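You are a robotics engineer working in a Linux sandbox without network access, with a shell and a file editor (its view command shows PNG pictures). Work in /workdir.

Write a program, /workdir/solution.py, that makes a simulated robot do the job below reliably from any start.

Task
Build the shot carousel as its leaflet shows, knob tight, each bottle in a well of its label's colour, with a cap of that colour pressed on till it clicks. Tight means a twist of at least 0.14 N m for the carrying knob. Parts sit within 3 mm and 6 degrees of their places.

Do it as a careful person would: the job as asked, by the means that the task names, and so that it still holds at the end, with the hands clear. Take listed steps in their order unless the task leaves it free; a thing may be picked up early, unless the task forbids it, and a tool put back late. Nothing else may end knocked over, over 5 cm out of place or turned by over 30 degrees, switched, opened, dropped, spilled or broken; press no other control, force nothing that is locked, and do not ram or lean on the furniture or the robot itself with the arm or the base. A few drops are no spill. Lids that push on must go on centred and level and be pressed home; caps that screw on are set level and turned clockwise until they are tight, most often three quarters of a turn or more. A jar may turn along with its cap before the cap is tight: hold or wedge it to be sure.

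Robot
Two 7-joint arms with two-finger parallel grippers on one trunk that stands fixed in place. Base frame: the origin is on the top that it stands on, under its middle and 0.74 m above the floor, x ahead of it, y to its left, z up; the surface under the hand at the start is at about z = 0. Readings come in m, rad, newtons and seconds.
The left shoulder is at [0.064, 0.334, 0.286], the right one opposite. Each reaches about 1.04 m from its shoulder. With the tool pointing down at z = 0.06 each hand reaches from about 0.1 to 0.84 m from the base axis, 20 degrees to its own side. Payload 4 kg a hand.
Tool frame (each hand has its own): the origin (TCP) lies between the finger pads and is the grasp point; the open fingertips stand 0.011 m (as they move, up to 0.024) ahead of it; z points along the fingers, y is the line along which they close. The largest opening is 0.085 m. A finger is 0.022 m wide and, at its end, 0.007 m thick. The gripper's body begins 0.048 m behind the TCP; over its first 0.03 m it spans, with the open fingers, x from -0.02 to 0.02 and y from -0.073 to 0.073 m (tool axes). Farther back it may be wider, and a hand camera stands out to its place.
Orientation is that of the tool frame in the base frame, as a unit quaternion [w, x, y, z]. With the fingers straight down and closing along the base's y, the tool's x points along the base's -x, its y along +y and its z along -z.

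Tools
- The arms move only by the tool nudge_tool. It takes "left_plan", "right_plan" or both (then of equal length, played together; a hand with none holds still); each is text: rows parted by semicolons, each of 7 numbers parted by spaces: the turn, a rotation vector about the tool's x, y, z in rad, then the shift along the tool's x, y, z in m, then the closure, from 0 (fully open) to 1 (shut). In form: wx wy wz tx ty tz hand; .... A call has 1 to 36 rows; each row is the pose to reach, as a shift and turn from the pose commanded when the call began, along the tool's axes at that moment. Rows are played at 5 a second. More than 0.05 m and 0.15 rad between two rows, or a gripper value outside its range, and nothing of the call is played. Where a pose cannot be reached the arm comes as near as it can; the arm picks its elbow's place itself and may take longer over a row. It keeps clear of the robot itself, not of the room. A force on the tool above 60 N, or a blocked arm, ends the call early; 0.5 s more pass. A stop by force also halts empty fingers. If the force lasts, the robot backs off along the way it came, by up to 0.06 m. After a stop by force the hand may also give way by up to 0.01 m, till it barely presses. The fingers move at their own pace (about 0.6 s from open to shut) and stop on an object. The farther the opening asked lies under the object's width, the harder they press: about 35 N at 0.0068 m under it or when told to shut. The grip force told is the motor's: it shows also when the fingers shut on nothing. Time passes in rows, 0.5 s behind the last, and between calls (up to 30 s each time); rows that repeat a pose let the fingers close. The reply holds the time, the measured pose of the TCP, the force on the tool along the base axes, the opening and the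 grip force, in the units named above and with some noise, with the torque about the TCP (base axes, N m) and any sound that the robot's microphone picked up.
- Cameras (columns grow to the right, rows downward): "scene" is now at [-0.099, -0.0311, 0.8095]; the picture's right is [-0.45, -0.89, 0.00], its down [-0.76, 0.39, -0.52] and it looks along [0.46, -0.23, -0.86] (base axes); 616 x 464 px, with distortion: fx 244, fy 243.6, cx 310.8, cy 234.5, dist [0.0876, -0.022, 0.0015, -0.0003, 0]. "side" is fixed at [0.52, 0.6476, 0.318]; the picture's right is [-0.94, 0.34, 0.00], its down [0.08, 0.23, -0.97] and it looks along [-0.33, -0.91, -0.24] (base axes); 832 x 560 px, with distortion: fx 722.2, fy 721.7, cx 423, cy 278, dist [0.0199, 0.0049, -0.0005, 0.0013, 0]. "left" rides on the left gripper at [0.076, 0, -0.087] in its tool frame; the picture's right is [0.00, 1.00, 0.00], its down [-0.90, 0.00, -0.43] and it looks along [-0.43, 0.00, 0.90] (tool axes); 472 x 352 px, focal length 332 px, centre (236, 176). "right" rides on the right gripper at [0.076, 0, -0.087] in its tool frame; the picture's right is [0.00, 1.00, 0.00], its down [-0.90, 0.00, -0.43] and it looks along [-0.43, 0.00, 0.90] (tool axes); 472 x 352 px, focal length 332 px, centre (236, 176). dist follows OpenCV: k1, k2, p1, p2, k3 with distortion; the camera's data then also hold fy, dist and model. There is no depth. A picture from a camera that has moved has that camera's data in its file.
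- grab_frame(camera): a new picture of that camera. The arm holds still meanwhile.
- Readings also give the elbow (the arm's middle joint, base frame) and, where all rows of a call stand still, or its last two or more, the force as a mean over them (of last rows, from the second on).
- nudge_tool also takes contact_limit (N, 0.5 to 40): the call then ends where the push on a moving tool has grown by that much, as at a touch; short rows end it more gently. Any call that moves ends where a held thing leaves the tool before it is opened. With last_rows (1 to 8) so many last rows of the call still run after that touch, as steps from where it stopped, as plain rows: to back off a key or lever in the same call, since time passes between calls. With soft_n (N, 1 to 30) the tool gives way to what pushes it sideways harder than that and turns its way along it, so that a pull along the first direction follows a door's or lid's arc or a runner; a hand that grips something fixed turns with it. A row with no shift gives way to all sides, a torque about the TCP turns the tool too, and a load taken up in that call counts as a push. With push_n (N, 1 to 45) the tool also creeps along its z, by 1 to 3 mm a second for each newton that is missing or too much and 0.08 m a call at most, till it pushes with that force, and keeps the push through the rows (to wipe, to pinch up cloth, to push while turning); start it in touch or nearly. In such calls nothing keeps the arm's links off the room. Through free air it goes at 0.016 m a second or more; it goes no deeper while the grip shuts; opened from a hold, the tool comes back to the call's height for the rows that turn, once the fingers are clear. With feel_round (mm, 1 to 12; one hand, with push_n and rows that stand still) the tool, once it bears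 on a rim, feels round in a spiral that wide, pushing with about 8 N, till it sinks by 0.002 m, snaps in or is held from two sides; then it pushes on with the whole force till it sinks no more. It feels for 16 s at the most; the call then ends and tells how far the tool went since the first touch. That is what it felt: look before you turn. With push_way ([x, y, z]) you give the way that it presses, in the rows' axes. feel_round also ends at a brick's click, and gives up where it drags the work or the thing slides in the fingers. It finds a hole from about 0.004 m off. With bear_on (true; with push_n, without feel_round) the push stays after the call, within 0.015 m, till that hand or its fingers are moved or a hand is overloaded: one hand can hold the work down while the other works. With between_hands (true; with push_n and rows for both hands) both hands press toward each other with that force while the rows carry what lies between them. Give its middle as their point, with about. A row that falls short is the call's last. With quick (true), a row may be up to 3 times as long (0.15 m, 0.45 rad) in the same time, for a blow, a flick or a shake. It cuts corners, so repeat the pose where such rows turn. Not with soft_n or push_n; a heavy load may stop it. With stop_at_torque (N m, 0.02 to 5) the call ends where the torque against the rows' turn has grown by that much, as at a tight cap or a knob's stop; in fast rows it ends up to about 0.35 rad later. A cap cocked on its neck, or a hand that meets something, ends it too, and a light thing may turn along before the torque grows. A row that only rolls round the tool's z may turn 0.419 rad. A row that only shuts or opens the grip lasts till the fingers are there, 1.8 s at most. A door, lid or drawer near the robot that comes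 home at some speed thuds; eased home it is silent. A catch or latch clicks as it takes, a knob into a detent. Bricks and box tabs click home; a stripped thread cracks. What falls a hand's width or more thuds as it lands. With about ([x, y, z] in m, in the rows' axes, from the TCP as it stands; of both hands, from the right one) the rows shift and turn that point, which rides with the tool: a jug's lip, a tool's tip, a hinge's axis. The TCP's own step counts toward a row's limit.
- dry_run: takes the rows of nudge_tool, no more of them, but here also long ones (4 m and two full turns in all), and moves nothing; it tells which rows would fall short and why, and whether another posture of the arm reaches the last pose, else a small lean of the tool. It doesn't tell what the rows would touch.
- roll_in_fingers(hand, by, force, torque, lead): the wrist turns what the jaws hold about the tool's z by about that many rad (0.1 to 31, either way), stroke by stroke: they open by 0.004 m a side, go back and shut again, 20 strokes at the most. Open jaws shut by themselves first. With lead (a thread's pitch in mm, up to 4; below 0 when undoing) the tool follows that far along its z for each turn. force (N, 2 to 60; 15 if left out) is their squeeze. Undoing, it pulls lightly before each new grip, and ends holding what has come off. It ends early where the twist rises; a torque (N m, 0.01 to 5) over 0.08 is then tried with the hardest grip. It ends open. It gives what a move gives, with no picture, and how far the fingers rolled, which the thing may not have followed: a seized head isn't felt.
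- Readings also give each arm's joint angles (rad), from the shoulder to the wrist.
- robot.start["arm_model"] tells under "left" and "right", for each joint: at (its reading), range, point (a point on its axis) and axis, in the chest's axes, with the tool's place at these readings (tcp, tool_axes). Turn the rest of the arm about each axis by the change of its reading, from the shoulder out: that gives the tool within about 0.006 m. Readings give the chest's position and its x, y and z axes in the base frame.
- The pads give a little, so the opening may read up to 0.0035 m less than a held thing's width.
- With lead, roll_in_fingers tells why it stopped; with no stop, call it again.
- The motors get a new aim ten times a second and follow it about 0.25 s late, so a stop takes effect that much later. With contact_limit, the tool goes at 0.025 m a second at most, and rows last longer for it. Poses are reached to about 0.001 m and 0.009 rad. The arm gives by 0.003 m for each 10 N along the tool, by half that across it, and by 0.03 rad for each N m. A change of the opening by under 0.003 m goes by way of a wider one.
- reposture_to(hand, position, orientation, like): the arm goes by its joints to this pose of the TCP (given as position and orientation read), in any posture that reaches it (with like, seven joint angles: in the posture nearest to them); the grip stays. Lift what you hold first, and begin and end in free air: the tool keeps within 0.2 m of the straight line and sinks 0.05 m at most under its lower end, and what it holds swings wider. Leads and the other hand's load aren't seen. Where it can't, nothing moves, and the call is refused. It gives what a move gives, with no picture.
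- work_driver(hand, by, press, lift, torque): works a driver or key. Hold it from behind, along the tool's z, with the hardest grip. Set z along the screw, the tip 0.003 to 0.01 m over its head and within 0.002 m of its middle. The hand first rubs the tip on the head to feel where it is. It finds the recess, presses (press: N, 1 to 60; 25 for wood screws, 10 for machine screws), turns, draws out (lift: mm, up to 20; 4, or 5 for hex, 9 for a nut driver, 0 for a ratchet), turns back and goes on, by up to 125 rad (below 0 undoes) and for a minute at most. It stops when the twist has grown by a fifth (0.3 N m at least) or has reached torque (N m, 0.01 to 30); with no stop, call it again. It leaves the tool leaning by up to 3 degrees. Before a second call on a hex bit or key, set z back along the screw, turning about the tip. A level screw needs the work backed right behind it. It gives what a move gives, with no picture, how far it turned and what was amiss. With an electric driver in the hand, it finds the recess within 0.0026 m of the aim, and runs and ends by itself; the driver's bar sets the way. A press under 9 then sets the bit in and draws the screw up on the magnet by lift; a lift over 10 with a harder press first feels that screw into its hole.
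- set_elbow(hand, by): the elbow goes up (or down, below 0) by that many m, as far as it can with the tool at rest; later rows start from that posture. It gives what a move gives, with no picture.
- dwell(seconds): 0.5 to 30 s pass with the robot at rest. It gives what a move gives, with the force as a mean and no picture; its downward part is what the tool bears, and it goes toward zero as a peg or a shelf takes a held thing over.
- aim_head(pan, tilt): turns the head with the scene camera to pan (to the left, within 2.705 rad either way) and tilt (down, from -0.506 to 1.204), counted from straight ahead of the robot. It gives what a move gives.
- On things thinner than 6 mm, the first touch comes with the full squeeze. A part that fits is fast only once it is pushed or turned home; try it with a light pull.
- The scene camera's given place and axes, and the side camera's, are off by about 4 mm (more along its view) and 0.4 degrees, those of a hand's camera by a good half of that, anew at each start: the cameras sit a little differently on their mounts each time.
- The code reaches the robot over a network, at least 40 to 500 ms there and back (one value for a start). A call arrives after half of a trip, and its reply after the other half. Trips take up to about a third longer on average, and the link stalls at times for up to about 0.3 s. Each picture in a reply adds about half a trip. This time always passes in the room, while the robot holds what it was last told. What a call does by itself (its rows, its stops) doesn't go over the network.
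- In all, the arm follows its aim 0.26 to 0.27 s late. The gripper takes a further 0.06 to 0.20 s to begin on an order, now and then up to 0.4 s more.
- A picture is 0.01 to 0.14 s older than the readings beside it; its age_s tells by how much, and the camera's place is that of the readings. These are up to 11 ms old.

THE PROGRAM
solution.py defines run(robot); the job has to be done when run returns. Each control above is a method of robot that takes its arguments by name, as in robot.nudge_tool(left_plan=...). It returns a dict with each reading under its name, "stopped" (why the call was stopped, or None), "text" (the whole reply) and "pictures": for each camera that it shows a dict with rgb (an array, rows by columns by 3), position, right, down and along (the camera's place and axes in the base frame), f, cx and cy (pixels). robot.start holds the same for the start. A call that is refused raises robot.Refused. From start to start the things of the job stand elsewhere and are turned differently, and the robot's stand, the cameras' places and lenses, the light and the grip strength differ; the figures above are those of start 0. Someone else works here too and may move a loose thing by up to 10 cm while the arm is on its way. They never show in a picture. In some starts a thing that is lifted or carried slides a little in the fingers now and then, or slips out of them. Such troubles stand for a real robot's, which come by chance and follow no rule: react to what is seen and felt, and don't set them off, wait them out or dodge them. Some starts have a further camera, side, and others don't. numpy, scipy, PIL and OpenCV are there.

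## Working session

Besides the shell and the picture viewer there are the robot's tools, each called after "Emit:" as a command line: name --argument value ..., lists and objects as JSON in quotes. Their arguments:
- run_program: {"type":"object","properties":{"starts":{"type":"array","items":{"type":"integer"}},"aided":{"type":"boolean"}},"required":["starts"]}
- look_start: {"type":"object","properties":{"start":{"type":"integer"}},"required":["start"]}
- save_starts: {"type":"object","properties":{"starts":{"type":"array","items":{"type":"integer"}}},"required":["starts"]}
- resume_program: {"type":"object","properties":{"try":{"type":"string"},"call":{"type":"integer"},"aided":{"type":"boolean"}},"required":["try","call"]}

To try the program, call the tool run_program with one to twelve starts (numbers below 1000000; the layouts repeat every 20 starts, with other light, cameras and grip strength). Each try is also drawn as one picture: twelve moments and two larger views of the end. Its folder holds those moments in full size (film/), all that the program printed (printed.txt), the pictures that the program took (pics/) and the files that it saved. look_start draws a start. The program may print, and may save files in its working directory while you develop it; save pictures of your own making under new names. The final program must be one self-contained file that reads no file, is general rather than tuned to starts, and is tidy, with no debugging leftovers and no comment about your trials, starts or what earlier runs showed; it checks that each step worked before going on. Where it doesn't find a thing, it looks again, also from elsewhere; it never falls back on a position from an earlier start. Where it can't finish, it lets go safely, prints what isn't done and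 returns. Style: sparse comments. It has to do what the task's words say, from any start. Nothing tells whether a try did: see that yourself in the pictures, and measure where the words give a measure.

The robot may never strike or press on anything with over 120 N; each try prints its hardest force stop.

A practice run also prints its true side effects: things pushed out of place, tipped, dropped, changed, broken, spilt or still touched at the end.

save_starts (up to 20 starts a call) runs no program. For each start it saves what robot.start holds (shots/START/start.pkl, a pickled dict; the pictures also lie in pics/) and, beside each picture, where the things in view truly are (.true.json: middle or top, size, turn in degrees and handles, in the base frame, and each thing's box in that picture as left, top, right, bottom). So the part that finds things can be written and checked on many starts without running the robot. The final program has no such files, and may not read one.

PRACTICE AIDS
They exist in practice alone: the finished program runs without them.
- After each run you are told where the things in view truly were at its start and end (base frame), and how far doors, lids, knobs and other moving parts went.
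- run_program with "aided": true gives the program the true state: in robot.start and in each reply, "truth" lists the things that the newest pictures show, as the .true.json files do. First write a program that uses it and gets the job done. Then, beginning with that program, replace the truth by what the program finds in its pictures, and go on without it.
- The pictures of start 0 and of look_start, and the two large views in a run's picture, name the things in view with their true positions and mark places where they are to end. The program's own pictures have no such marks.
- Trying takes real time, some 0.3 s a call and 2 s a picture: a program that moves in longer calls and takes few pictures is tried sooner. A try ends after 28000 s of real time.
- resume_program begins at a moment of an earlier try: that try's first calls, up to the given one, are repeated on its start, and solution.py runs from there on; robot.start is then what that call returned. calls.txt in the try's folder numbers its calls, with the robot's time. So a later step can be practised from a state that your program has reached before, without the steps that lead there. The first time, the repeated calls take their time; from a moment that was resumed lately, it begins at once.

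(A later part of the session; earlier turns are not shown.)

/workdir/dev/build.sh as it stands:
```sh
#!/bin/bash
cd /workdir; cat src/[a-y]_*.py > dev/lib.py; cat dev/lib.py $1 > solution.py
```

Emit:
run_program --starts '[60,61,62,63,64,65,66,67,68,75]'

```text
start 60: the program ran to its end; ended at 381 s after 231 calls; force stops 0; side effects: none; picture: runs/026_start60/film.png
truly, at the start (base frame, m): carousel foot middle [0.183, -0.168, 0.075], turned -153.0 degrees; bearing ring middle [0.48, -0.055, 0.006], turned -89.0 degrees; day turntable middle [0.229, 0.09, 0.027], turned -10.0 degrees; ginger shot bottle middle [0.398, -0.432, 0.042], turned -9.0 degrees; turmeric shot bottle middle [0.337, -0.184, 0.042], turned 149.0 degrees; ginger shot bottle middle [0.25, -0.455, 0.042], turned -113.0 degrees; turmeric shot bottle middle [0.087, -0.451, 0.042], turned -149.0 degrees; ginger shot bottle middle [0.429, -0.18, 0.042], turned 27.0 degrees; turmeric shot bottle middle [0.491, -0.319, 0.042], turned -154.0 degrees; ginger shot bottle middle [0.151, -0.308, 0.042], turned -160.0 degrees; column sleeve middle [0.348, -0.117, 0.025], turned -57.0 degrees; green shot cap middle [0.451, -0.12, 0.009], turned -96.0 degrees; orange shot cap middle [0.46, -0.26, 0.009], turned -10.0 degrees; green shot cap middle [0.237, -0.315, 0.009], turned -148.0 degrees; orange shot cap middle [0.325, -0.466, 0.009], turned -107.0 degrees; green shot cap middle [0.187, -0.381, 0.009], turned -34.0 degrees
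truly, at the end (base frame, m): carousel foot middle [0.183, -0.168, 0.075], turned -153.0 degrees; bearing ring middle [0.219, -0.155, 0.026], turned -135.0 degrees; day turntable middle [0.229, 0.09, 0.027], turned -10.0 degrees; ginger shot bottle middle [0.398, -0.432, 0.042], turned -9.0 degrees; turmeric shot bottle middle [0.337, -0.184, 0.042], turned 149.0 degrees; ginger shot bottle middle [0.25, -0.455, 0.042], turned -113.0 degrees; turmeric shot bottle middle [0.087, -0.451, 0.042], turned -149.0 degrees; ginger shot bottle middle [0.429, -0.18, 0.042], turned 27.0 degrees; turmeric shot bottle middle [0.491, -0.319, 0.042], turned -154.0 degrees; ginger shot bottle middle [0.151, -0.308, 0.042], turned -160.0 degrees; column sleeve middle [0.348, -0.117, 0.025], turned -57.0 degrees; green shot cap middle [0.451, -0.12, 0.009], turned -96.0 degrees; orange shot cap middle [0.46, -0.26, 0.009], turned -10.0 degrees; green shot cap middle [0.237, -0.315, 0.009], turned -148.0 degrees; orange shot cap middle [0.325, -0.466, 0.009], turned -107.0 degrees; green shot cap middle [0.187, -0.381, 0.009], turned -34.0 degrees
[228] Stopping: no loose bearing ring was found.
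[231] Not done: 1 x bearing ring not in place; 1 x turntable not in place; 1 x sleeve not in place; 1 x knob not in place; 4 x ginger bottle not in place; 3 x turmeric bottle not in place; 4 x green cap not in place; 3 x orange cap not in place; knob not tight.
real 577 cpu 102

start 61: the program ran to its end; ended at 1893 s after 1013 calls; force stops 0; side effects: none; picture: runs/026_start61/film.png
truly, at the start (base frame, m): carousel foot middle [0.299, 0.115, 0.075], turned -86.0 degrees; bearing ring middle [0.436, 0.169, 0.006], turned -80.0 degrees; day turntable middle [0.244, 0.337, 0.027], turned -81.0 degrees; ginger shot bottle middle [0.127, 0.097, 0.042], turned 143.0 degrees; turmeric shot bottle middle [0.115, -0.07, 0.042], turned 89.0 degrees; ginger shot bottle middle [0.28, -0.139, 0.042], turned -79.0 degrees; turmeric shot bottle middle [0.326, -0.013, 0.042], turned 80.0 degrees; ginger shot bottle middle [0.442, -0.27, 0.042], turned 31.0 degrees; turmeric shot bottle middle [0.521, -0.19, 0.042], turned 45.0 degrees; ginger shot bottle middle [0.32, -0.323, 0.042], turned -90.0 degrees; column sleeve middle [0.447, -0.182, 0.025], turned 141.0 degrees; green shot cap middle [0.131, -0.169, 0.009], turned 114.0 degrees; orange shot cap middle [0.361, -0.1, 0.009], turned -173.0 degrees; green shot cap middle [0.211, -0.142, 0.009], turned 35.0 degrees; orange shot cap middle [0.17, 0.014, 0.009], turned 57.0 degrees; green shot cap middle [0.235, -0.057, 0.009], turned 30.0 degrees
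truly, at the end (base frame, m): carousel foot middle [0.22, 0.139, 0.075], turned -85.0 degrees; bearing ring middle [0.22, 0.139, 0.026], turned -132.0 degrees; day turntable middle [0.22, 0.139, 0.059], turned -76.0 degrees; ginger shot bottle middle [0.282, 0.125, 0.08], turned 172.0 degrees; turmeric shot bottle middle [0.27, 0.179, 0.08], turned 75.0 degrees; ginger shot bottle middle [0.158, 0.123, 0.08], turned -95.0 degrees; turmeric shot bottle middle [0.247, 0.082, 0.08], turned 94.0 degrees; ginger shot bottle middle [0.193, 0.082, 0.08], turned 48.0 degrees; turmeric shot bottle middle [0.169, 0.177, 0.08], turned 66.0 degrees; ginger shot bottle middle [0.22, 0.202, 0.08], turned -15.0 degrees; column sleeve middle [0.22, 0.139, 0.111], turned -176.0 degrees; green shot cap middle [0.282, 0.125, 0.116], turned 160.0 degrees; orange shot cap middle [0.247, 0.082, 0.116], turned -70.0 degrees; green shot cap middle [0.158, 0.123, 0.116], turned 33.0 degrees; orange shot cap middle [0.27, 0.179, 0.116], turned 57.0 degrees; green shot cap middle [0.22, 0.202, 0.116], turned 180.0 degrees
[1013] The carousel is built.
real 2869 cpu 190

start 62: the program ran to its end; ended at 1512 s after 826 calls; force stops 0; side effects: none; picture: runs/026_start62/film.png
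truly, at the start (base frame, m): carousel foot middle [0.328, 0.07, 0.075], turned -87.0 degrees; bearing ring middle [0.466, 0.292, 0.006], turned -99.0 degrees; day turntable middle [0.309, 0.273, 0.027], turned -90.0 degrees; ginger shot bottle middle [0.382, -0.277, 0.042], turned 89.0 degrees; turmeric shot bottle middle [0.079, -0.208, 0.042], turned 108.0 degrees; ginger shot bottle middle [0.297, -0.21, 0.042], turned 82.0 degrees; turmeric shot bottle middle [0.369, -0.136, 0.042], turned -170.0 degrees; ginger shot bottle middle [0.331, -0.067, 0.042], turned 159.0 degrees; turmeric shot bottle middle [0.572, -0.313, 0.042], turned -157.0 degrees; ginger shot bottle middle [0.446, -0.208, 0.042], turned -161.0 degrees; column sleeve middle [0.453, 0.153, 0.025], turned 80.0 degrees; green shot cap middle [0.602, -0.227, 0.009], turned 105.0 degrees; orange shot cap middle [0.23, -0.069, 0.009], turned -58.0 degrees; green shot cap middle [0.393, -0.377, 0.009], turned 68.0 degrees; orange shot cap middle [0.192, -0.015, 0.009], turned -92.0 degrees; green shot cap middle [0.214, -0.197, 0.009], turned -179.0 degrees
truly, at the end (base frame, m): carousel foot middle [0.328, 0.07, 0.075], turned -87.0 degrees; bearing ring middle [0.328, 0.07, 0.026], turned -141.0 degrees; day turntable middle [0.328, 0.07, 0.059], turned -134.0 degrees; ginger shot bottle middle [0.283, 0.114, 0.08], turned 143.0 degrees; turmeric shot bottle middle [0.296, 0.015, 0.08], turned 93.0 degrees; ginger shot bottle middle [0.379, 0.105, 0.08], turned 82.0 degrees; turmeric shot bottle middle [0.389, 0.05, 0.08], turned -153.0 degrees; ginger shot bottle middle [0.35, 0.012, 0.08], turned 129.0 degrees; turmeric shot bottle middle [0.333, 0.133, 0.08], turned 110.0 degrees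; ginger shot bottle middle [0.266, 0.061, 0.08], turned 162.0 degrees; column sleeve middle [0.327, 0.07, 0.111], turned 50.0 degrees; green shot cap middle [0.266, 0.061, 0.116], turned 164.0 degrees; orange shot cap middle [0.333, 0.133, 0.116], turned 104.0 degrees; green shot cap middle [0.379, 0.105, 0.116], turned 126.0 degrees; orange shot cap middle [0.296, 0.015, 0.116], turned -106.0 degrees; green shot cap middle [0.283, 0.114, 0.116], turned -90.0 degrees
[826] The carousel is built.
real 2319 cpu 99

start 63: the program ran to its end; ended at 1260 s after 625 calls; force stops 0; side effects: none; picture: runs/026_start63/film.png
truly, at the start (base frame, m): carousel foot middle [0.35, 0.069, 0.075], turned -95.0 degrees; bearing ring middle [0.475, 0.185, 0.006], turned -90.0 degrees; day turntable middle [0.321, 0.298, 0.027], turned -89.0 degrees; ginger shot bottle middle [0.175, 0.02, 0.042], turned -171.0 degrees; turmeric shot bottle middle [0.307, -0.331, 0.042], turned 72.0 degrees; ginger shot bottle middle [0.25, -0.202, 0.042], turned 79.0 degrees; turmeric shot bottle middle [0.421, -0.235, 0.042], turned 171.0 degrees; ginger shot bottle middle [0.153, -0.118, 0.042], turned 95.0 degrees; turmeric shot bottle middle [0.417, -0.086, 0.042], turned -24.0 degrees; ginger shot bottle middle [0.428, -0.371, 0.042], turned -110.0 degrees; column sleeve middle [0.36, -0.056, 0.025], turned 0.0 degrees; green shot cap middle [0.249, -0.129, 0.009], turned -72.0 degrees; orange shot cap middle [0.416, -0.164, 0.009], turned 122.0 degrees; green shot cap middle [0.357, -0.151, 0.009], turned 87.0 degrees; orange shot cap middle [0.086, -0.208, 0.009], turned 30.0 degrees; green shot cap middle [0.153, -0.203, 0.009], turned -99.0 degrees
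truly, at the end (base frame, m): carousel foot middle [0.35, 0.07, 0.075], turned -95.0 degrees; bearing ring middle [0.351, 0.07, 0.026], turned -120.0 degrees; day turntable middle [0.35, 0.07, 0.059], turned -119.0 degrees; ginger shot bottle middle [0.295, 0.101, 0.08], turned -156.0 degrees; turmeric shot bottle middle [0.354, -0.155, 0.031], turned 107.0 degrees; ginger shot bottle middle [0.292, 0.046, 0.08], turned -161.0 degrees; turmeric shot bottle middle [0.34, 0.132, 0.08], turned -129.0 degrees; ginger shot bottle middle [0.388, 0.018, 0.08], turned 125.0 degrees; turmeric shot bottle middle [0.333, 0.008, 0.08], turned -69.0 degrees; ginger shot bottle middle [0.393, 0.116, 0.08], turned -50.0 degrees; column sleeve middle [0.35, 0.07, 0.111], turned 3.0 degrees; green shot cap middle [0.249, -0.129, 0.009], turned -72.0 degrees; orange shot cap middle [0.416, -0.164, 0.009], turned 122.0 degrees; green shot cap middle [0.378, -0.174, 0.009], turned 89.0 degrees; orange shot cap middle [0.086, -0.208, 0.009], turned 30.0 degrees; green shot cap middle [0.153, -0.203, 0.009], turned -99.0 degrees
[622] Stopping: no loose turmeric bottle was found.
[625] Not done: 1 x turmeric bottle not in place; 4 x green cap not in place; 3 x orange cap not in place.
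real 1928 cpu 228

start 64: the program ran to its end; ended at 867 s after 461 calls; force stops 0; side effects: none; picture: runs/026_start64/film.png
truly, at the start (base frame, m): carousel foot middle [0.322, 0.088, 0.075], turned -93.0 degrees; bearing ring middle [0.496, 0.266, 0.006], turned -93.0 degrees; day turntable middle [0.328, 0.337, 0.027], turned -84.0 degrees; ginger shot bottle middle [0.418, -0.16, 0.042], turned 110.0 degrees; turmeric shot bottle middle [0.219, -0.05, 0.042], turned -90.0 degrees; ginger shot bottle middle [0.154, -0.08, 0.042], turned 57.0 degrees; turmeric shot bottle middle [0.575, -0.231, 0.042], turned -139.0 degrees; ginger shot bottle middle [0.325, -0.102, 0.042], turned -95.0 degrees; turmeric shot bottle middle [0.24, -0.211, 0.042], turned -71.0 degrees; ginger shot bottle middle [0.32, -0.173, 0.042], turned 32.0 degrees; column sleeve middle [0.452, 0.149, 0.025], turned 42.0 degrees; green shot cap middle [0.434, -0.245, 0.009], turned 63.0 degrees; orange shot cap middle [0.153, 0.143, 0.009], turned -33.0 degrees; green shot cap middle [0.084, -0.167, 0.009], turned 27.0 degrees; orange shot cap middle [0.482, -0.116, 0.009], turned -84.0 degrees; green shot cap middle [0.554, -0.16, 0.009], turned -34.0 degrees
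truly, at the end (base frame, m): carousel foot middle [0.322, 0.088, 0.075], turned -93.0 degrees; bearing ring middle [0.322, 0.088, 0.026], turned -130.0 degrees; day turntable middle [0.322, 0.088, 0.059], turned -138.0 degrees; ginger shot bottle middle [0.418, -0.16, 0.042], turned 110.0 degrees; turmeric shot bottle middle [0.219, -0.05, 0.042], turned -90.0 degrees; ginger shot bottle middle [0.154, -0.08, 0.042], turned 57.0 degrees; turmeric shot bottle middle [0.575, -0.231, 0.042], turned -139.0 degrees; ginger shot bottle middle [0.325, -0.102, 0.042], turned -95.0 degrees; turmeric shot bottle middle [0.24, -0.211, 0.042], turned -71.0 degrees; ginger shot bottle middle [0.32, -0.173, 0.042], turned 32.0 degrees; column sleeve middle [0.322, 0.088, 0.111], turned 12.0 degrees; green shot cap middle [0.434, -0.245, 0.009], turned 63.0 degrees; orange shot cap middle [0.153, 0.143, 0.009], turned -33.0 degrees; green shot cap middle [0.084, -0.167, 0.009], turned 27.0 degrees; orange shot cap middle [0.482, -0.116, 0.009], turned -84.0 degrees; green shot cap middle [0.554, -0.16, 0.009], turned -34.0 degrees
[458] Stopping: the same step keeps failing.
[461] Not done: 1 x knob not in place; 4 x ginger bottle not in place; 3 x turmeric bottle not in place; 4 x green cap not in place; 3 x orange cap not in place; knob not tight.
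real 1170 cpu 118

start 65: the program ran to its end; ended at 1638 s after 962 calls; force stops 0; side effects: none; picture: runs/026_start65/film.png
truly, at the start (base frame, m): carousel foot middle [0.341, 0.072, 0.075], turned 87.0 degrees; bearing ring middle [0.468, 0.113, 0.006], turned 83.0 degrees; day turntable middle [0.301, 0.292, 0.027], turned -6.0 degrees; ginger shot bottle middle [0.297, -0.059, 0.042], turned 15.0 degrees; turmeric shot bottle middle [0.185, 0.045, 0.042], turned 21.0 degrees; ginger shot bottle middle [0.069, -0.067, 0.042], turned 147.0 degrees; turmeric shot bottle middle [0.412, -0.271, 0.042], turned 1.0 degrees; ginger shot bottle middle [0.654, -0.159, 0.042], turned -29.0 degrees; turmeric shot bottle middle [0.475, -0.012, 0.042], turned 19.0 degrees; ginger shot bottle middle [0.489, -0.077, 0.042], turned 57.0 degrees; column sleeve middle [0.366, -0.108, 0.025], turned 66.0 degrees; green shot cap middle [0.341, -0.165, 0.009], turned 147.0 degrees; orange shot cap middle [0.426, -0.168, 0.009], turned -40.0 degrees; green shot cap middle [0.224, -0.02, 0.009], turned 126.0 degrees; orange shot cap middle [0.193, -0.111, 0.009], turned 118.0 degrees; green shot cap middle [0.337, -0.23, 0.009], turned -57.0 degrees
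truly, at the end (base frame, m): carousel foot middle [0.341, 0.072, 0.075], turned 87.0 degrees; bearing ring middle [0.342, 0.072, 0.026], turned 69.0 degrees; day turntable middle [0.342, 0.072, 0.059], turned -21.0 degrees; ginger shot bottle middle [0.387, 0.116, 0.08], turned -1.0 degrees; turmeric shot bottle middle [0.281, 0.055, 0.08], turned 3.0 degrees; ginger shot bottle middle [0.288, 0.108, 0.08], turned 160.0 degrees; turmeric shot bottle middle [0.404, 0.063, 0.08], turned -5.0 degrees; ginger shot bottle middle [0.319, 0.014, 0.08], turned 72.0 degrees; turmeric shot bottle middle [0.336, 0.135, 0.08], turned 29.0 degrees; ginger shot bottle middle [0.372, 0.017, 0.08], turned 69.0 degrees; column sleeve middle [0.341, 0.073, 0.111], turned -99.0 degrees; green shot cap middle [0.372, 0.017, 0.116], turned 152.0 degrees; orange shot cap middle [0.426, -0.168, 0.009], turned -40.0 degrees; green shot cap middle [0.319, 0.014, 0.116], turned -17.0 degrees; orange shot cap middle [0.193, -0.111, 0.009], turned 118.0 degrees; green shot cap middle [0.288, 0.108, 0.116], turned -44.0 degrees
[960] Stopping: no loose green cap was found.
[962] Not done: 1 x green cap not in place; 3 x orange cap not in place.
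real 2351 cpu 211

start 66: the program ran to its end; ended at 1800 s after 939 calls; force stops 0; side effects: none; picture: runs/026_start66/film.png
truly, at the start (base frame, m): carousel foot middle [0.299, 0.051, 0.075], turned -95.0 degrees; bearing ring middle [0.477, 0.193, 0.006], turned -103.0 degrees; day turntable middle [0.297, 0.284, 0.027], turned -104.0 degrees; ginger shot bottle middle [0.146, 0.081, 0.042], turned 66.0 degrees; turmeric shot bottle middle [0.365, -0.188, 0.042], turned 34.0 degrees; ginger shot bottle middle [0.233, -0.32, 0.042], turned -115.0 degrees; turmeric shot bottle middle [0.412, -0.122, 0.042], turned -15.0 degrees; ginger shot bottle middle [0.491, -0.051, 0.042], turned 155.0 degrees; turmeric shot bottle middle [0.596, -0.258, 0.042], turned -113.0 degrees; ginger shot bottle middle [0.251, -0.191, 0.042], turned 54.0 degrees; column sleeve middle [0.444, 0.02, 0.025], turned 173.0 degrees; green shot cap middle [0.28, -0.069, 0.009], turned 80.0 degrees; orange shot cap middle [0.17, -0.33, 0.009], turned -113.0 degrees; green shot cap middle [0.392, -0.342, 0.009], turned -41.0 degrees; orange shot cap middle [0.216, -0.094, 0.009], turned -77.0 degrees; green shot cap middle [0.114, -0.025, 0.009], turned -159.0 degrees
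truly, at the end (base frame, m): carousel foot middle [0.299, 0.051, 0.075], turned -96.0 degrees; bearing ring middle [0.299, 0.051, 0.026], turned -154.0 degrees; day turntable middle [0.299, 0.051, 0.059], turned -111.0 degrees; ginger shot bottle middle [0.24, 0.074, 0.08], turned -140.0 degrees; turmeric shot bottle middle [0.291, -0.012, 0.08], turned 64.0 degrees; ginger shot bottle middle [0.244, 0.019, 0.08], turned -69.0 degrees; turmeric shot bottle middle [0.279, 0.112, 0.08], turned 91.0 degrees; ginger shot bottle middle [0.334, 0.102, 0.08], turned -174.0 degrees; turmeric shot bottle middle [0.362, 0.055, 0.08], turned -98.0 degrees; ginger shot bottle middle [0.343, 0.004, 0.08], turned -24.0 degrees; column sleeve middle [0.299, 0.051, 0.111], turned -169.0 degrees; green shot cap middle [0.244, 0.019, 0.116], turned 62.0 degrees; orange shot cap middle [0.362, 0.055, 0.116], turned -52.0 degrees; green shot cap middle [0.343, 0.004, 0.116], turned 4.0 degrees; orange shot cap middle [0.291, -0.012, 0.116], turned -62.0 degrees; green shot cap middle [0.334, 0.102, 0.116], turned -85.0 degrees
[939] The carousel is built.
real 2569 cpu 142

start 67: the program ran to its end; ended at 1373 s after 770 calls; force stops 1, the hardest at 65 N; side effects: none; picture: runs/026_start67/film.png
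truly, at the start (base frame, m): carousel foot middle [0.281, -0.048, 0.075], turned 6.0 degrees; bearing ring middle [0.391, 0.169, 0.006], turned 99.0 degrees; day turntable middle [0.219, 0.174, 0.027], turned -92.0 degrees; ginger shot bottle middle [0.277, -0.344, 0.042], turned 1.0 degrees; turmeric shot bottle middle [0.445, -0.453, 0.042], turned -34.0 degrees; ginger shot bottle middle [0.405, -0.234, 0.042], turned -40.0 degrees; turmeric shot bottle middle [0.39, -0.379, 0.042], turned -67.0 degrees; ginger shot bottle middle [0.409, -0.094, 0.042], turned -39.0 degrees; turmeric shot bottle middle [0.497, -0.114, 0.042], turned -68.0 degrees; ginger shot bottle middle [0.185, -0.378, 0.042], turned 26.0 degrees; column sleeve middle [0.41, -0.17, 0.025], turned 20.0 degrees; green shot cap middle [0.227, -0.182, 0.009], turned -109.0 degrees; orange shot cap middle [0.184, -0.301, 0.009], turned 176.0 degrees; green shot cap middle [0.259, -0.267, 0.009], turned 116.0 degrees; orange shot cap middle [0.127, -0.127, 0.009], turned -20.0 degrees; green shot cap middle [0.292, -0.437, 0.009], turned 137.0 degrees
truly, at the end (base frame, m): carousel foot middle [0.281, -0.048, 0.075], turned 6.0 degrees; bearing ring middle [0.282, -0.047, 0.026], turned 60.0 degrees; day turntable middle [0.281, -0.048, 0.059], turned -120.0 degrees; ginger shot bottle middle [0.277, -0.344, 0.042], turned 1.0 degrees; turmeric shot bottle middle [0.445, -0.453, 0.042], turned -34.0 degrees; ginger shot bottle middle [0.405, -0.234, 0.042], turned -40.0 degrees; turmeric shot bottle middle [0.39, -0.379, 0.042], turned -67.0 degrees; ginger shot bottle middle [0.409, -0.093, 0.042], turned -40.0 degrees; turmeric shot bottle middle [0.497, -0.114, 0.042], turned -68.0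 degrees; ginger shot bottle middle [0.185, -0.378, 0.042], turned 26.0 degrees; column sleeve middle [0.282, -0.048, 0.111], turned 99.0 degrees; green shot cap middle [0.227, -0.182, 0.009], turned -109.0 degrees; orange shot cap middle [0.184, -0.301, 0.009], turned 176.0 degrees; green shot cap middle [0.259, -0.267, 0.009], turned 116.0 degrees; orange shot cap middle [0.127, -0.127, 0.009], turned -20.0 degrees; green shot cap middle [0.292, -0.437, 0.009], turned 137.0 degrees
[768] Stopping: the same step keeps failing.
[770] Not done: 1 x knob not in place; 4 x ginger bottle not in place; 3 x turmeric bottle not in place; 4 x green cap not in place; 3 x orange cap not in place; knob not tight.
real 2101 cpu 192

start 68: the program ran to its end; ended at 1316 s after 766 calls; force stops 0; side effects: none; picture: runs/026_start68/film.png
truly, at the start (base frame, m): carousel foot middle [0.339, 0.049, 0.075], turned -87.0 degrees; bearing ring middle [0.484, 0.301, 0.006], turned -161.0 degrees; day turntable middle [0.279, 0.285, 0.027], turned 83.0 degrees; ginger shot bottle middle [0.487, 0.139, 0.042], turned 138.0 degrees; turmeric shot bottle middle [0.407, -0.21, 0.042], turned -14.0 degrees; ginger shot bottle middle [0.141, 0.042, 0.042], turned -13.0 degrees; turmeric shot bottle middle [0.277, -0.232, 0.042], turned 121.0 degrees; ginger shot bottle middle [0.5, -0.073, 0.042], turned -177.0 degrees; turmeric shot bottle middle [0.418, -0.306, 0.042], turned 153.0 degrees; ginger shot bottle middle [0.277, -0.37, 0.042], turned -179.0 degrees; column sleeve middle [0.49, -0.169, 0.025], turned -65.0 degrees; green shot cap middle [0.292, -0.141, 0.009], turned -26.0 degrees; orange shot cap middle [0.485, 0.06, 0.009], turned -167.0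 degrees; green shot cap middle [0.159, -0.212, 0.009], turned 45.0 degrees; orange shot cap middle [0.388, -0.09, 0.009], turned -73.0 degrees; green shot cap middle [0.213, -0.048, 0.009], turned -132.0 degrees
truly, at the end (base frame, m): carousel foot middle [0.339, 0.049, 0.075], turned -87.0 degrees; bearing ring middle [0.338, 0.049, 0.026], turned 156.0 degrees; day turntable middle [0.339, 0.049, 0.059], turned 67.0 degrees; ginger shot bottle middle [0.395, 0.078, 0.08], turned 94.0 degrees; turmeric shot bottle middle [0.275, 0.045, 0.08], turned -34.0 degrees; ginger shot bottle middle [0.397, 0.024, 0.08], turned -4.0 degrees; turmeric shot bottle middle [0.35, 0.112, 0.08], turned 84.0 degrees; ginger shot bottle middle [0.301, -0.002, 0.08], turned -146.0 degrees; turmeric shot bottle middle [0.355, -0.012, 0.08], turned -117.0 degrees; ginger shot bottle middle [0.296, 0.096, 0.08], turned -73.0 degrees; column sleeve middle [0.339, 0.049, 0.111], turned -39.0 degrees; green shot cap middle [0.397, 0.024, 0.116], turned -10.0 degrees; orange shot cap middle [0.355, -0.012, 0.116], turned -136.0 degrees; green shot cap middle [0.296, 0.096, 0.116], turned 31.0 degrees; orange shot cap middle [0.35, 0.112, 0.116], turned -59.0 degrees; green shot cap middle [0.301, -0.002, 0.116], turned -147.0 degrees
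[766] The carousel is built.
real 2126 cpu 115

start 75: the program ran to its end; ended at 488 s after 226 calls; force stops 0; side effects: none; picture: runs/026_start75/film.png
truly, at the start (base frame, m): carousel foot middle [0.34, -0.34, 0.075], turned -90.0 degrees; bearing ring middle [0.49, -0.296, 0.006], turned -109.0 degrees; day turntable middle [0.305, -0.116, 0.027], turned 8.0 degrees; ginger shot bottle middle [0.255, -0.61, 0.042], turned 85.0 degrees; turmeric shot bottle middle [0.457, -0.538, 0.042], turned 79.0 degrees; ginger shot bottle middle [0.493, -0.609, 0.042], turned -122.0 degrees; turmeric shot bottle middle [0.117, -0.482, 0.042], turned 122.0 degrees; ginger shot bottle middle [0.198, -0.371, 0.042], turned 69.0 degrees; turmeric shot bottle middle [0.183, -0.579, 0.042], turned 60.0 degrees; ginger shot bottle middle [0.28, -0.706, 0.042], turned 175.0 degrees; column sleeve middle [0.473, -0.369, 0.025], turned 29.0 degrees; green shot cap middle [0.239, -0.455, 0.009], turned -145.0 degrees; orange shot cap middle [0.433, -0.644, 0.009], turned -81.0 degrees; green shot cap middle [0.329, -0.626, 0.009], turned -44.0 degrees; orange shot cap middle [0.175, -0.498, 0.009], turned -171.0 degrees; green shot cap middle [0.092, -0.623, 0.009], turned -12.0 degrees
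truly, at the end (base frame, m): carousel foot middle [0.34, -0.34, 0.075], turned -90.0 degrees; bearing ring middle [0.371, -0.326, 0.026], turned -114.0 degrees; day turntable middle [0.305, -0.116, 0.027], turned 8.0 degrees; ginger shot bottle middle [0.255, -0.61, 0.042], turned 85.0 degrees; turmeric shot bottle middle [0.457, -0.538, 0.042], turned 79.0 degrees; ginger shot bottle middle [0.493, -0.609, 0.042], turned -122.0 degrees; turmeric shot bottle middle [0.117, -0.482, 0.042], turned 122.0 degrees; ginger shot bottle middle [0.198, -0.371, 0.042], turned 69.0 degrees; turmeric shot bottle middle [0.183, -0.579, 0.042], turned 60.0 degrees; ginger shot bottle middle [0.28, -0.706, 0.042], turned 175.0 degrees; column sleeve middle [0.473, -0.369, 0.025], turned 29.0 degrees; green shot cap middle [0.239, -0.455, 0.009], turned -145.0 degrees; orange shot cap middle [0.433, -0.644, 0.009], turned -81.0 degrees; green shot cap middle [0.329, -0.626, 0.009], turned -44.0 degrees; orange shot cap middle [0.175, -0.498, 0.009], turned -171.0 degrees; green shot cap middle [0.092, -0.623, 0.009], turned -12.0 degrees
[224] Stopping: no loose bearing ring was found.
[226] Not done: 1 x bearing ring not in place; 1 x turntable not in place; 1 x sleeve not in place; 1 x knob not in place; 4 x ginger bottle not in place; 3 x turmeric bottle not in place; 4 x green cap not in place; 3 x orange cap not in place; knob not tight.
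real 666 cpu 97
```

```bash
cd /workdir && dev/build.sh dev/rec_job.py && wc -l src/*.py && dev/ev 026 | head -150
```

```text
   99 src/a_head.py
  195 src/b_parts.py
  357 src/c_vision.py
  172 src/d_space.py
  127 src/e_arms.py
   89 src/f_moves.py
  139 src/g_world.py
  141 src/h_look.py
  181 src/i_plan.py
  356 src/j_job.py
 1856 total
60: 85 DROP bearing ring carry 7/10; 228 Stopping: no loose bearing ring was found; 231 Not done: 1 x bearing ring not in place; 1 x turntable not in place; 1 x sleeve not in place; 1 x knob not in place; 4 x ginger not in place; 3 x turmeric not in place; 4 x green cap not in place; 3 x orange cap not in place; knob not tight
61: 151 carousel is not where it was; 420 DROP ginger lift 0/7; 439 DROP ginger lift 4/7; 497 DROP ginger lift 3/7; 618 DROP ginger carry 10/13; 655 DROP turmeric carry 12/16; 805 DROP green cap carry 0/7; 887 there is no room to set green cap down; 1013 The carousel is built
62: 269 DROP ginger carry 3/14; 294 DROP ginger carry 1/10; 416 DROP turmeric lift 4/7; 564 DROP green cap carry 1/17; 612 DROP green cap carry 5/10; 711 DROP orange cap carry 2/15; 826 The carousel is built
63: 343 DROP turmeric carry 2/16; 395 DROP turmeric carry 8/13; 622 Stopping: no loose turmeric was found; 625 Not done: 1 x turmeric not in place; 4 x green cap not in place; 3 x orange cap not in place
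64: 101 DROP turntable lift 0/7; 115 DROP turntable carry 3/12; 150 DROP sleeve lift 3/7; 185 DROP knob carry 0/7; 207 fingers did not close on knob; 220 fingers did not close on knob; 249 fingers did not close on knob; 266 fingers did not close on knob; 279 fingers did not close on knob; 289 knob is not where it was; 298 knob is not where it was; 311 knob is not where it was; 320 knob is not where it was; 336 knob is not where it was; 345 knob is not where it was; 357 fingers did not close on knob; 367 knob is not where it was; 376 knob is not where it was; 389 knob is not where it was; 402 knob is not where it was; 415 knob is not where it was; 458 knob is not where it was; 458 Stopping: same step keeps failing; 461 Not done: 1 x knob not in place; 4 x ginger not in place; 3 x turmeric not in place; 4 x green cap not in place; 3 x orange cap not in place; knob not tight
65: 84 DROP bearing ring lift 2/7; 142 DROP sleeve carry 2/7; 158 DROP sleeve lift 2/7; 318 DROP sleeve carry 0/11; 516 fingers met something at ginger; 575 DROP turmeric carry 1/5; 596 DROP turmeric carry 3/22; 687 fingers did not close on green cap; 700 DROP green cap carry 3/16; 783 DROP green cap lift 0/7; 803 DROP green cap carry 13/18; 960 Stopping: no loose green cap was found; 962 Not done: 1 x green cap not in place; 3 x orange cap not in place
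66: 156 DROP turntable lift 3/7; 193 DROP sleeve lift 3/7; 321 DROP ginger carry 7/11; 366 DROP ginger lift 3/7; 541 DROP turmeric lift 4/7; 773 DROP orange cap lift 3/7; 832 DROP orange cap carry 1/11; 850 DROP orange cap lift 3/7; 865 DROP orange cap carry 3/10; 939 The carousel is built
67: 107 DROP bearing ring carry 3/9; 147 turntable is not where it was; 182 DROP sleeve carry 2/7; 263 DROP knob lift 3/7; 282 knob is not where it was; 303 fingers did not close on knob; 322 fingers did not close on knob; 378 fingers did not close on knob; 401 fingers did not close on knob; 419 fingers did not close on knob; 478 knob does not go down to its place; 504 knob is not where it was; 521 knob is not where it was; 574 fingers did not close on knob; 596 fingers did not close on knob; 645 knob does not go down to its place; 691 knob does not go down to its place; 712 fingers did not close on knob; 733 fingers did not close on knob; 750 fingers did not close on knob; 768 knob is not where it was; 768 Stopping: same step keeps failing; 770 Not done: 1 x knob not in place; 4 x ginger not in place; 3 x turmeric not in place; 4 x green cap not in place; 3 x orange cap not in place; knob not tight
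68: 187 DROP knob lift 2/7; 388 DROP ginger carry 3/8; 468 DROP turmeric carry 2/7; 519 DROP turmeric lift 1/7; 546 DROP turmeric carry 14/19; 584 DROP turmeric lift 0/7; 766 The carousel is built
75: 82 DROP bearing ring carry 4/7; 224 Stopping: no loose bearing ring was found; 226 Not done: 1 x bearing ring not in place; 1 x turntable not in place; 1 x sleeve not in place; 1 x knob not in place; 4 x ginger not in place; 3 x turmeric not in place; 4 x green cap not in place; 3 x orange cap not in place; knob not tight
```

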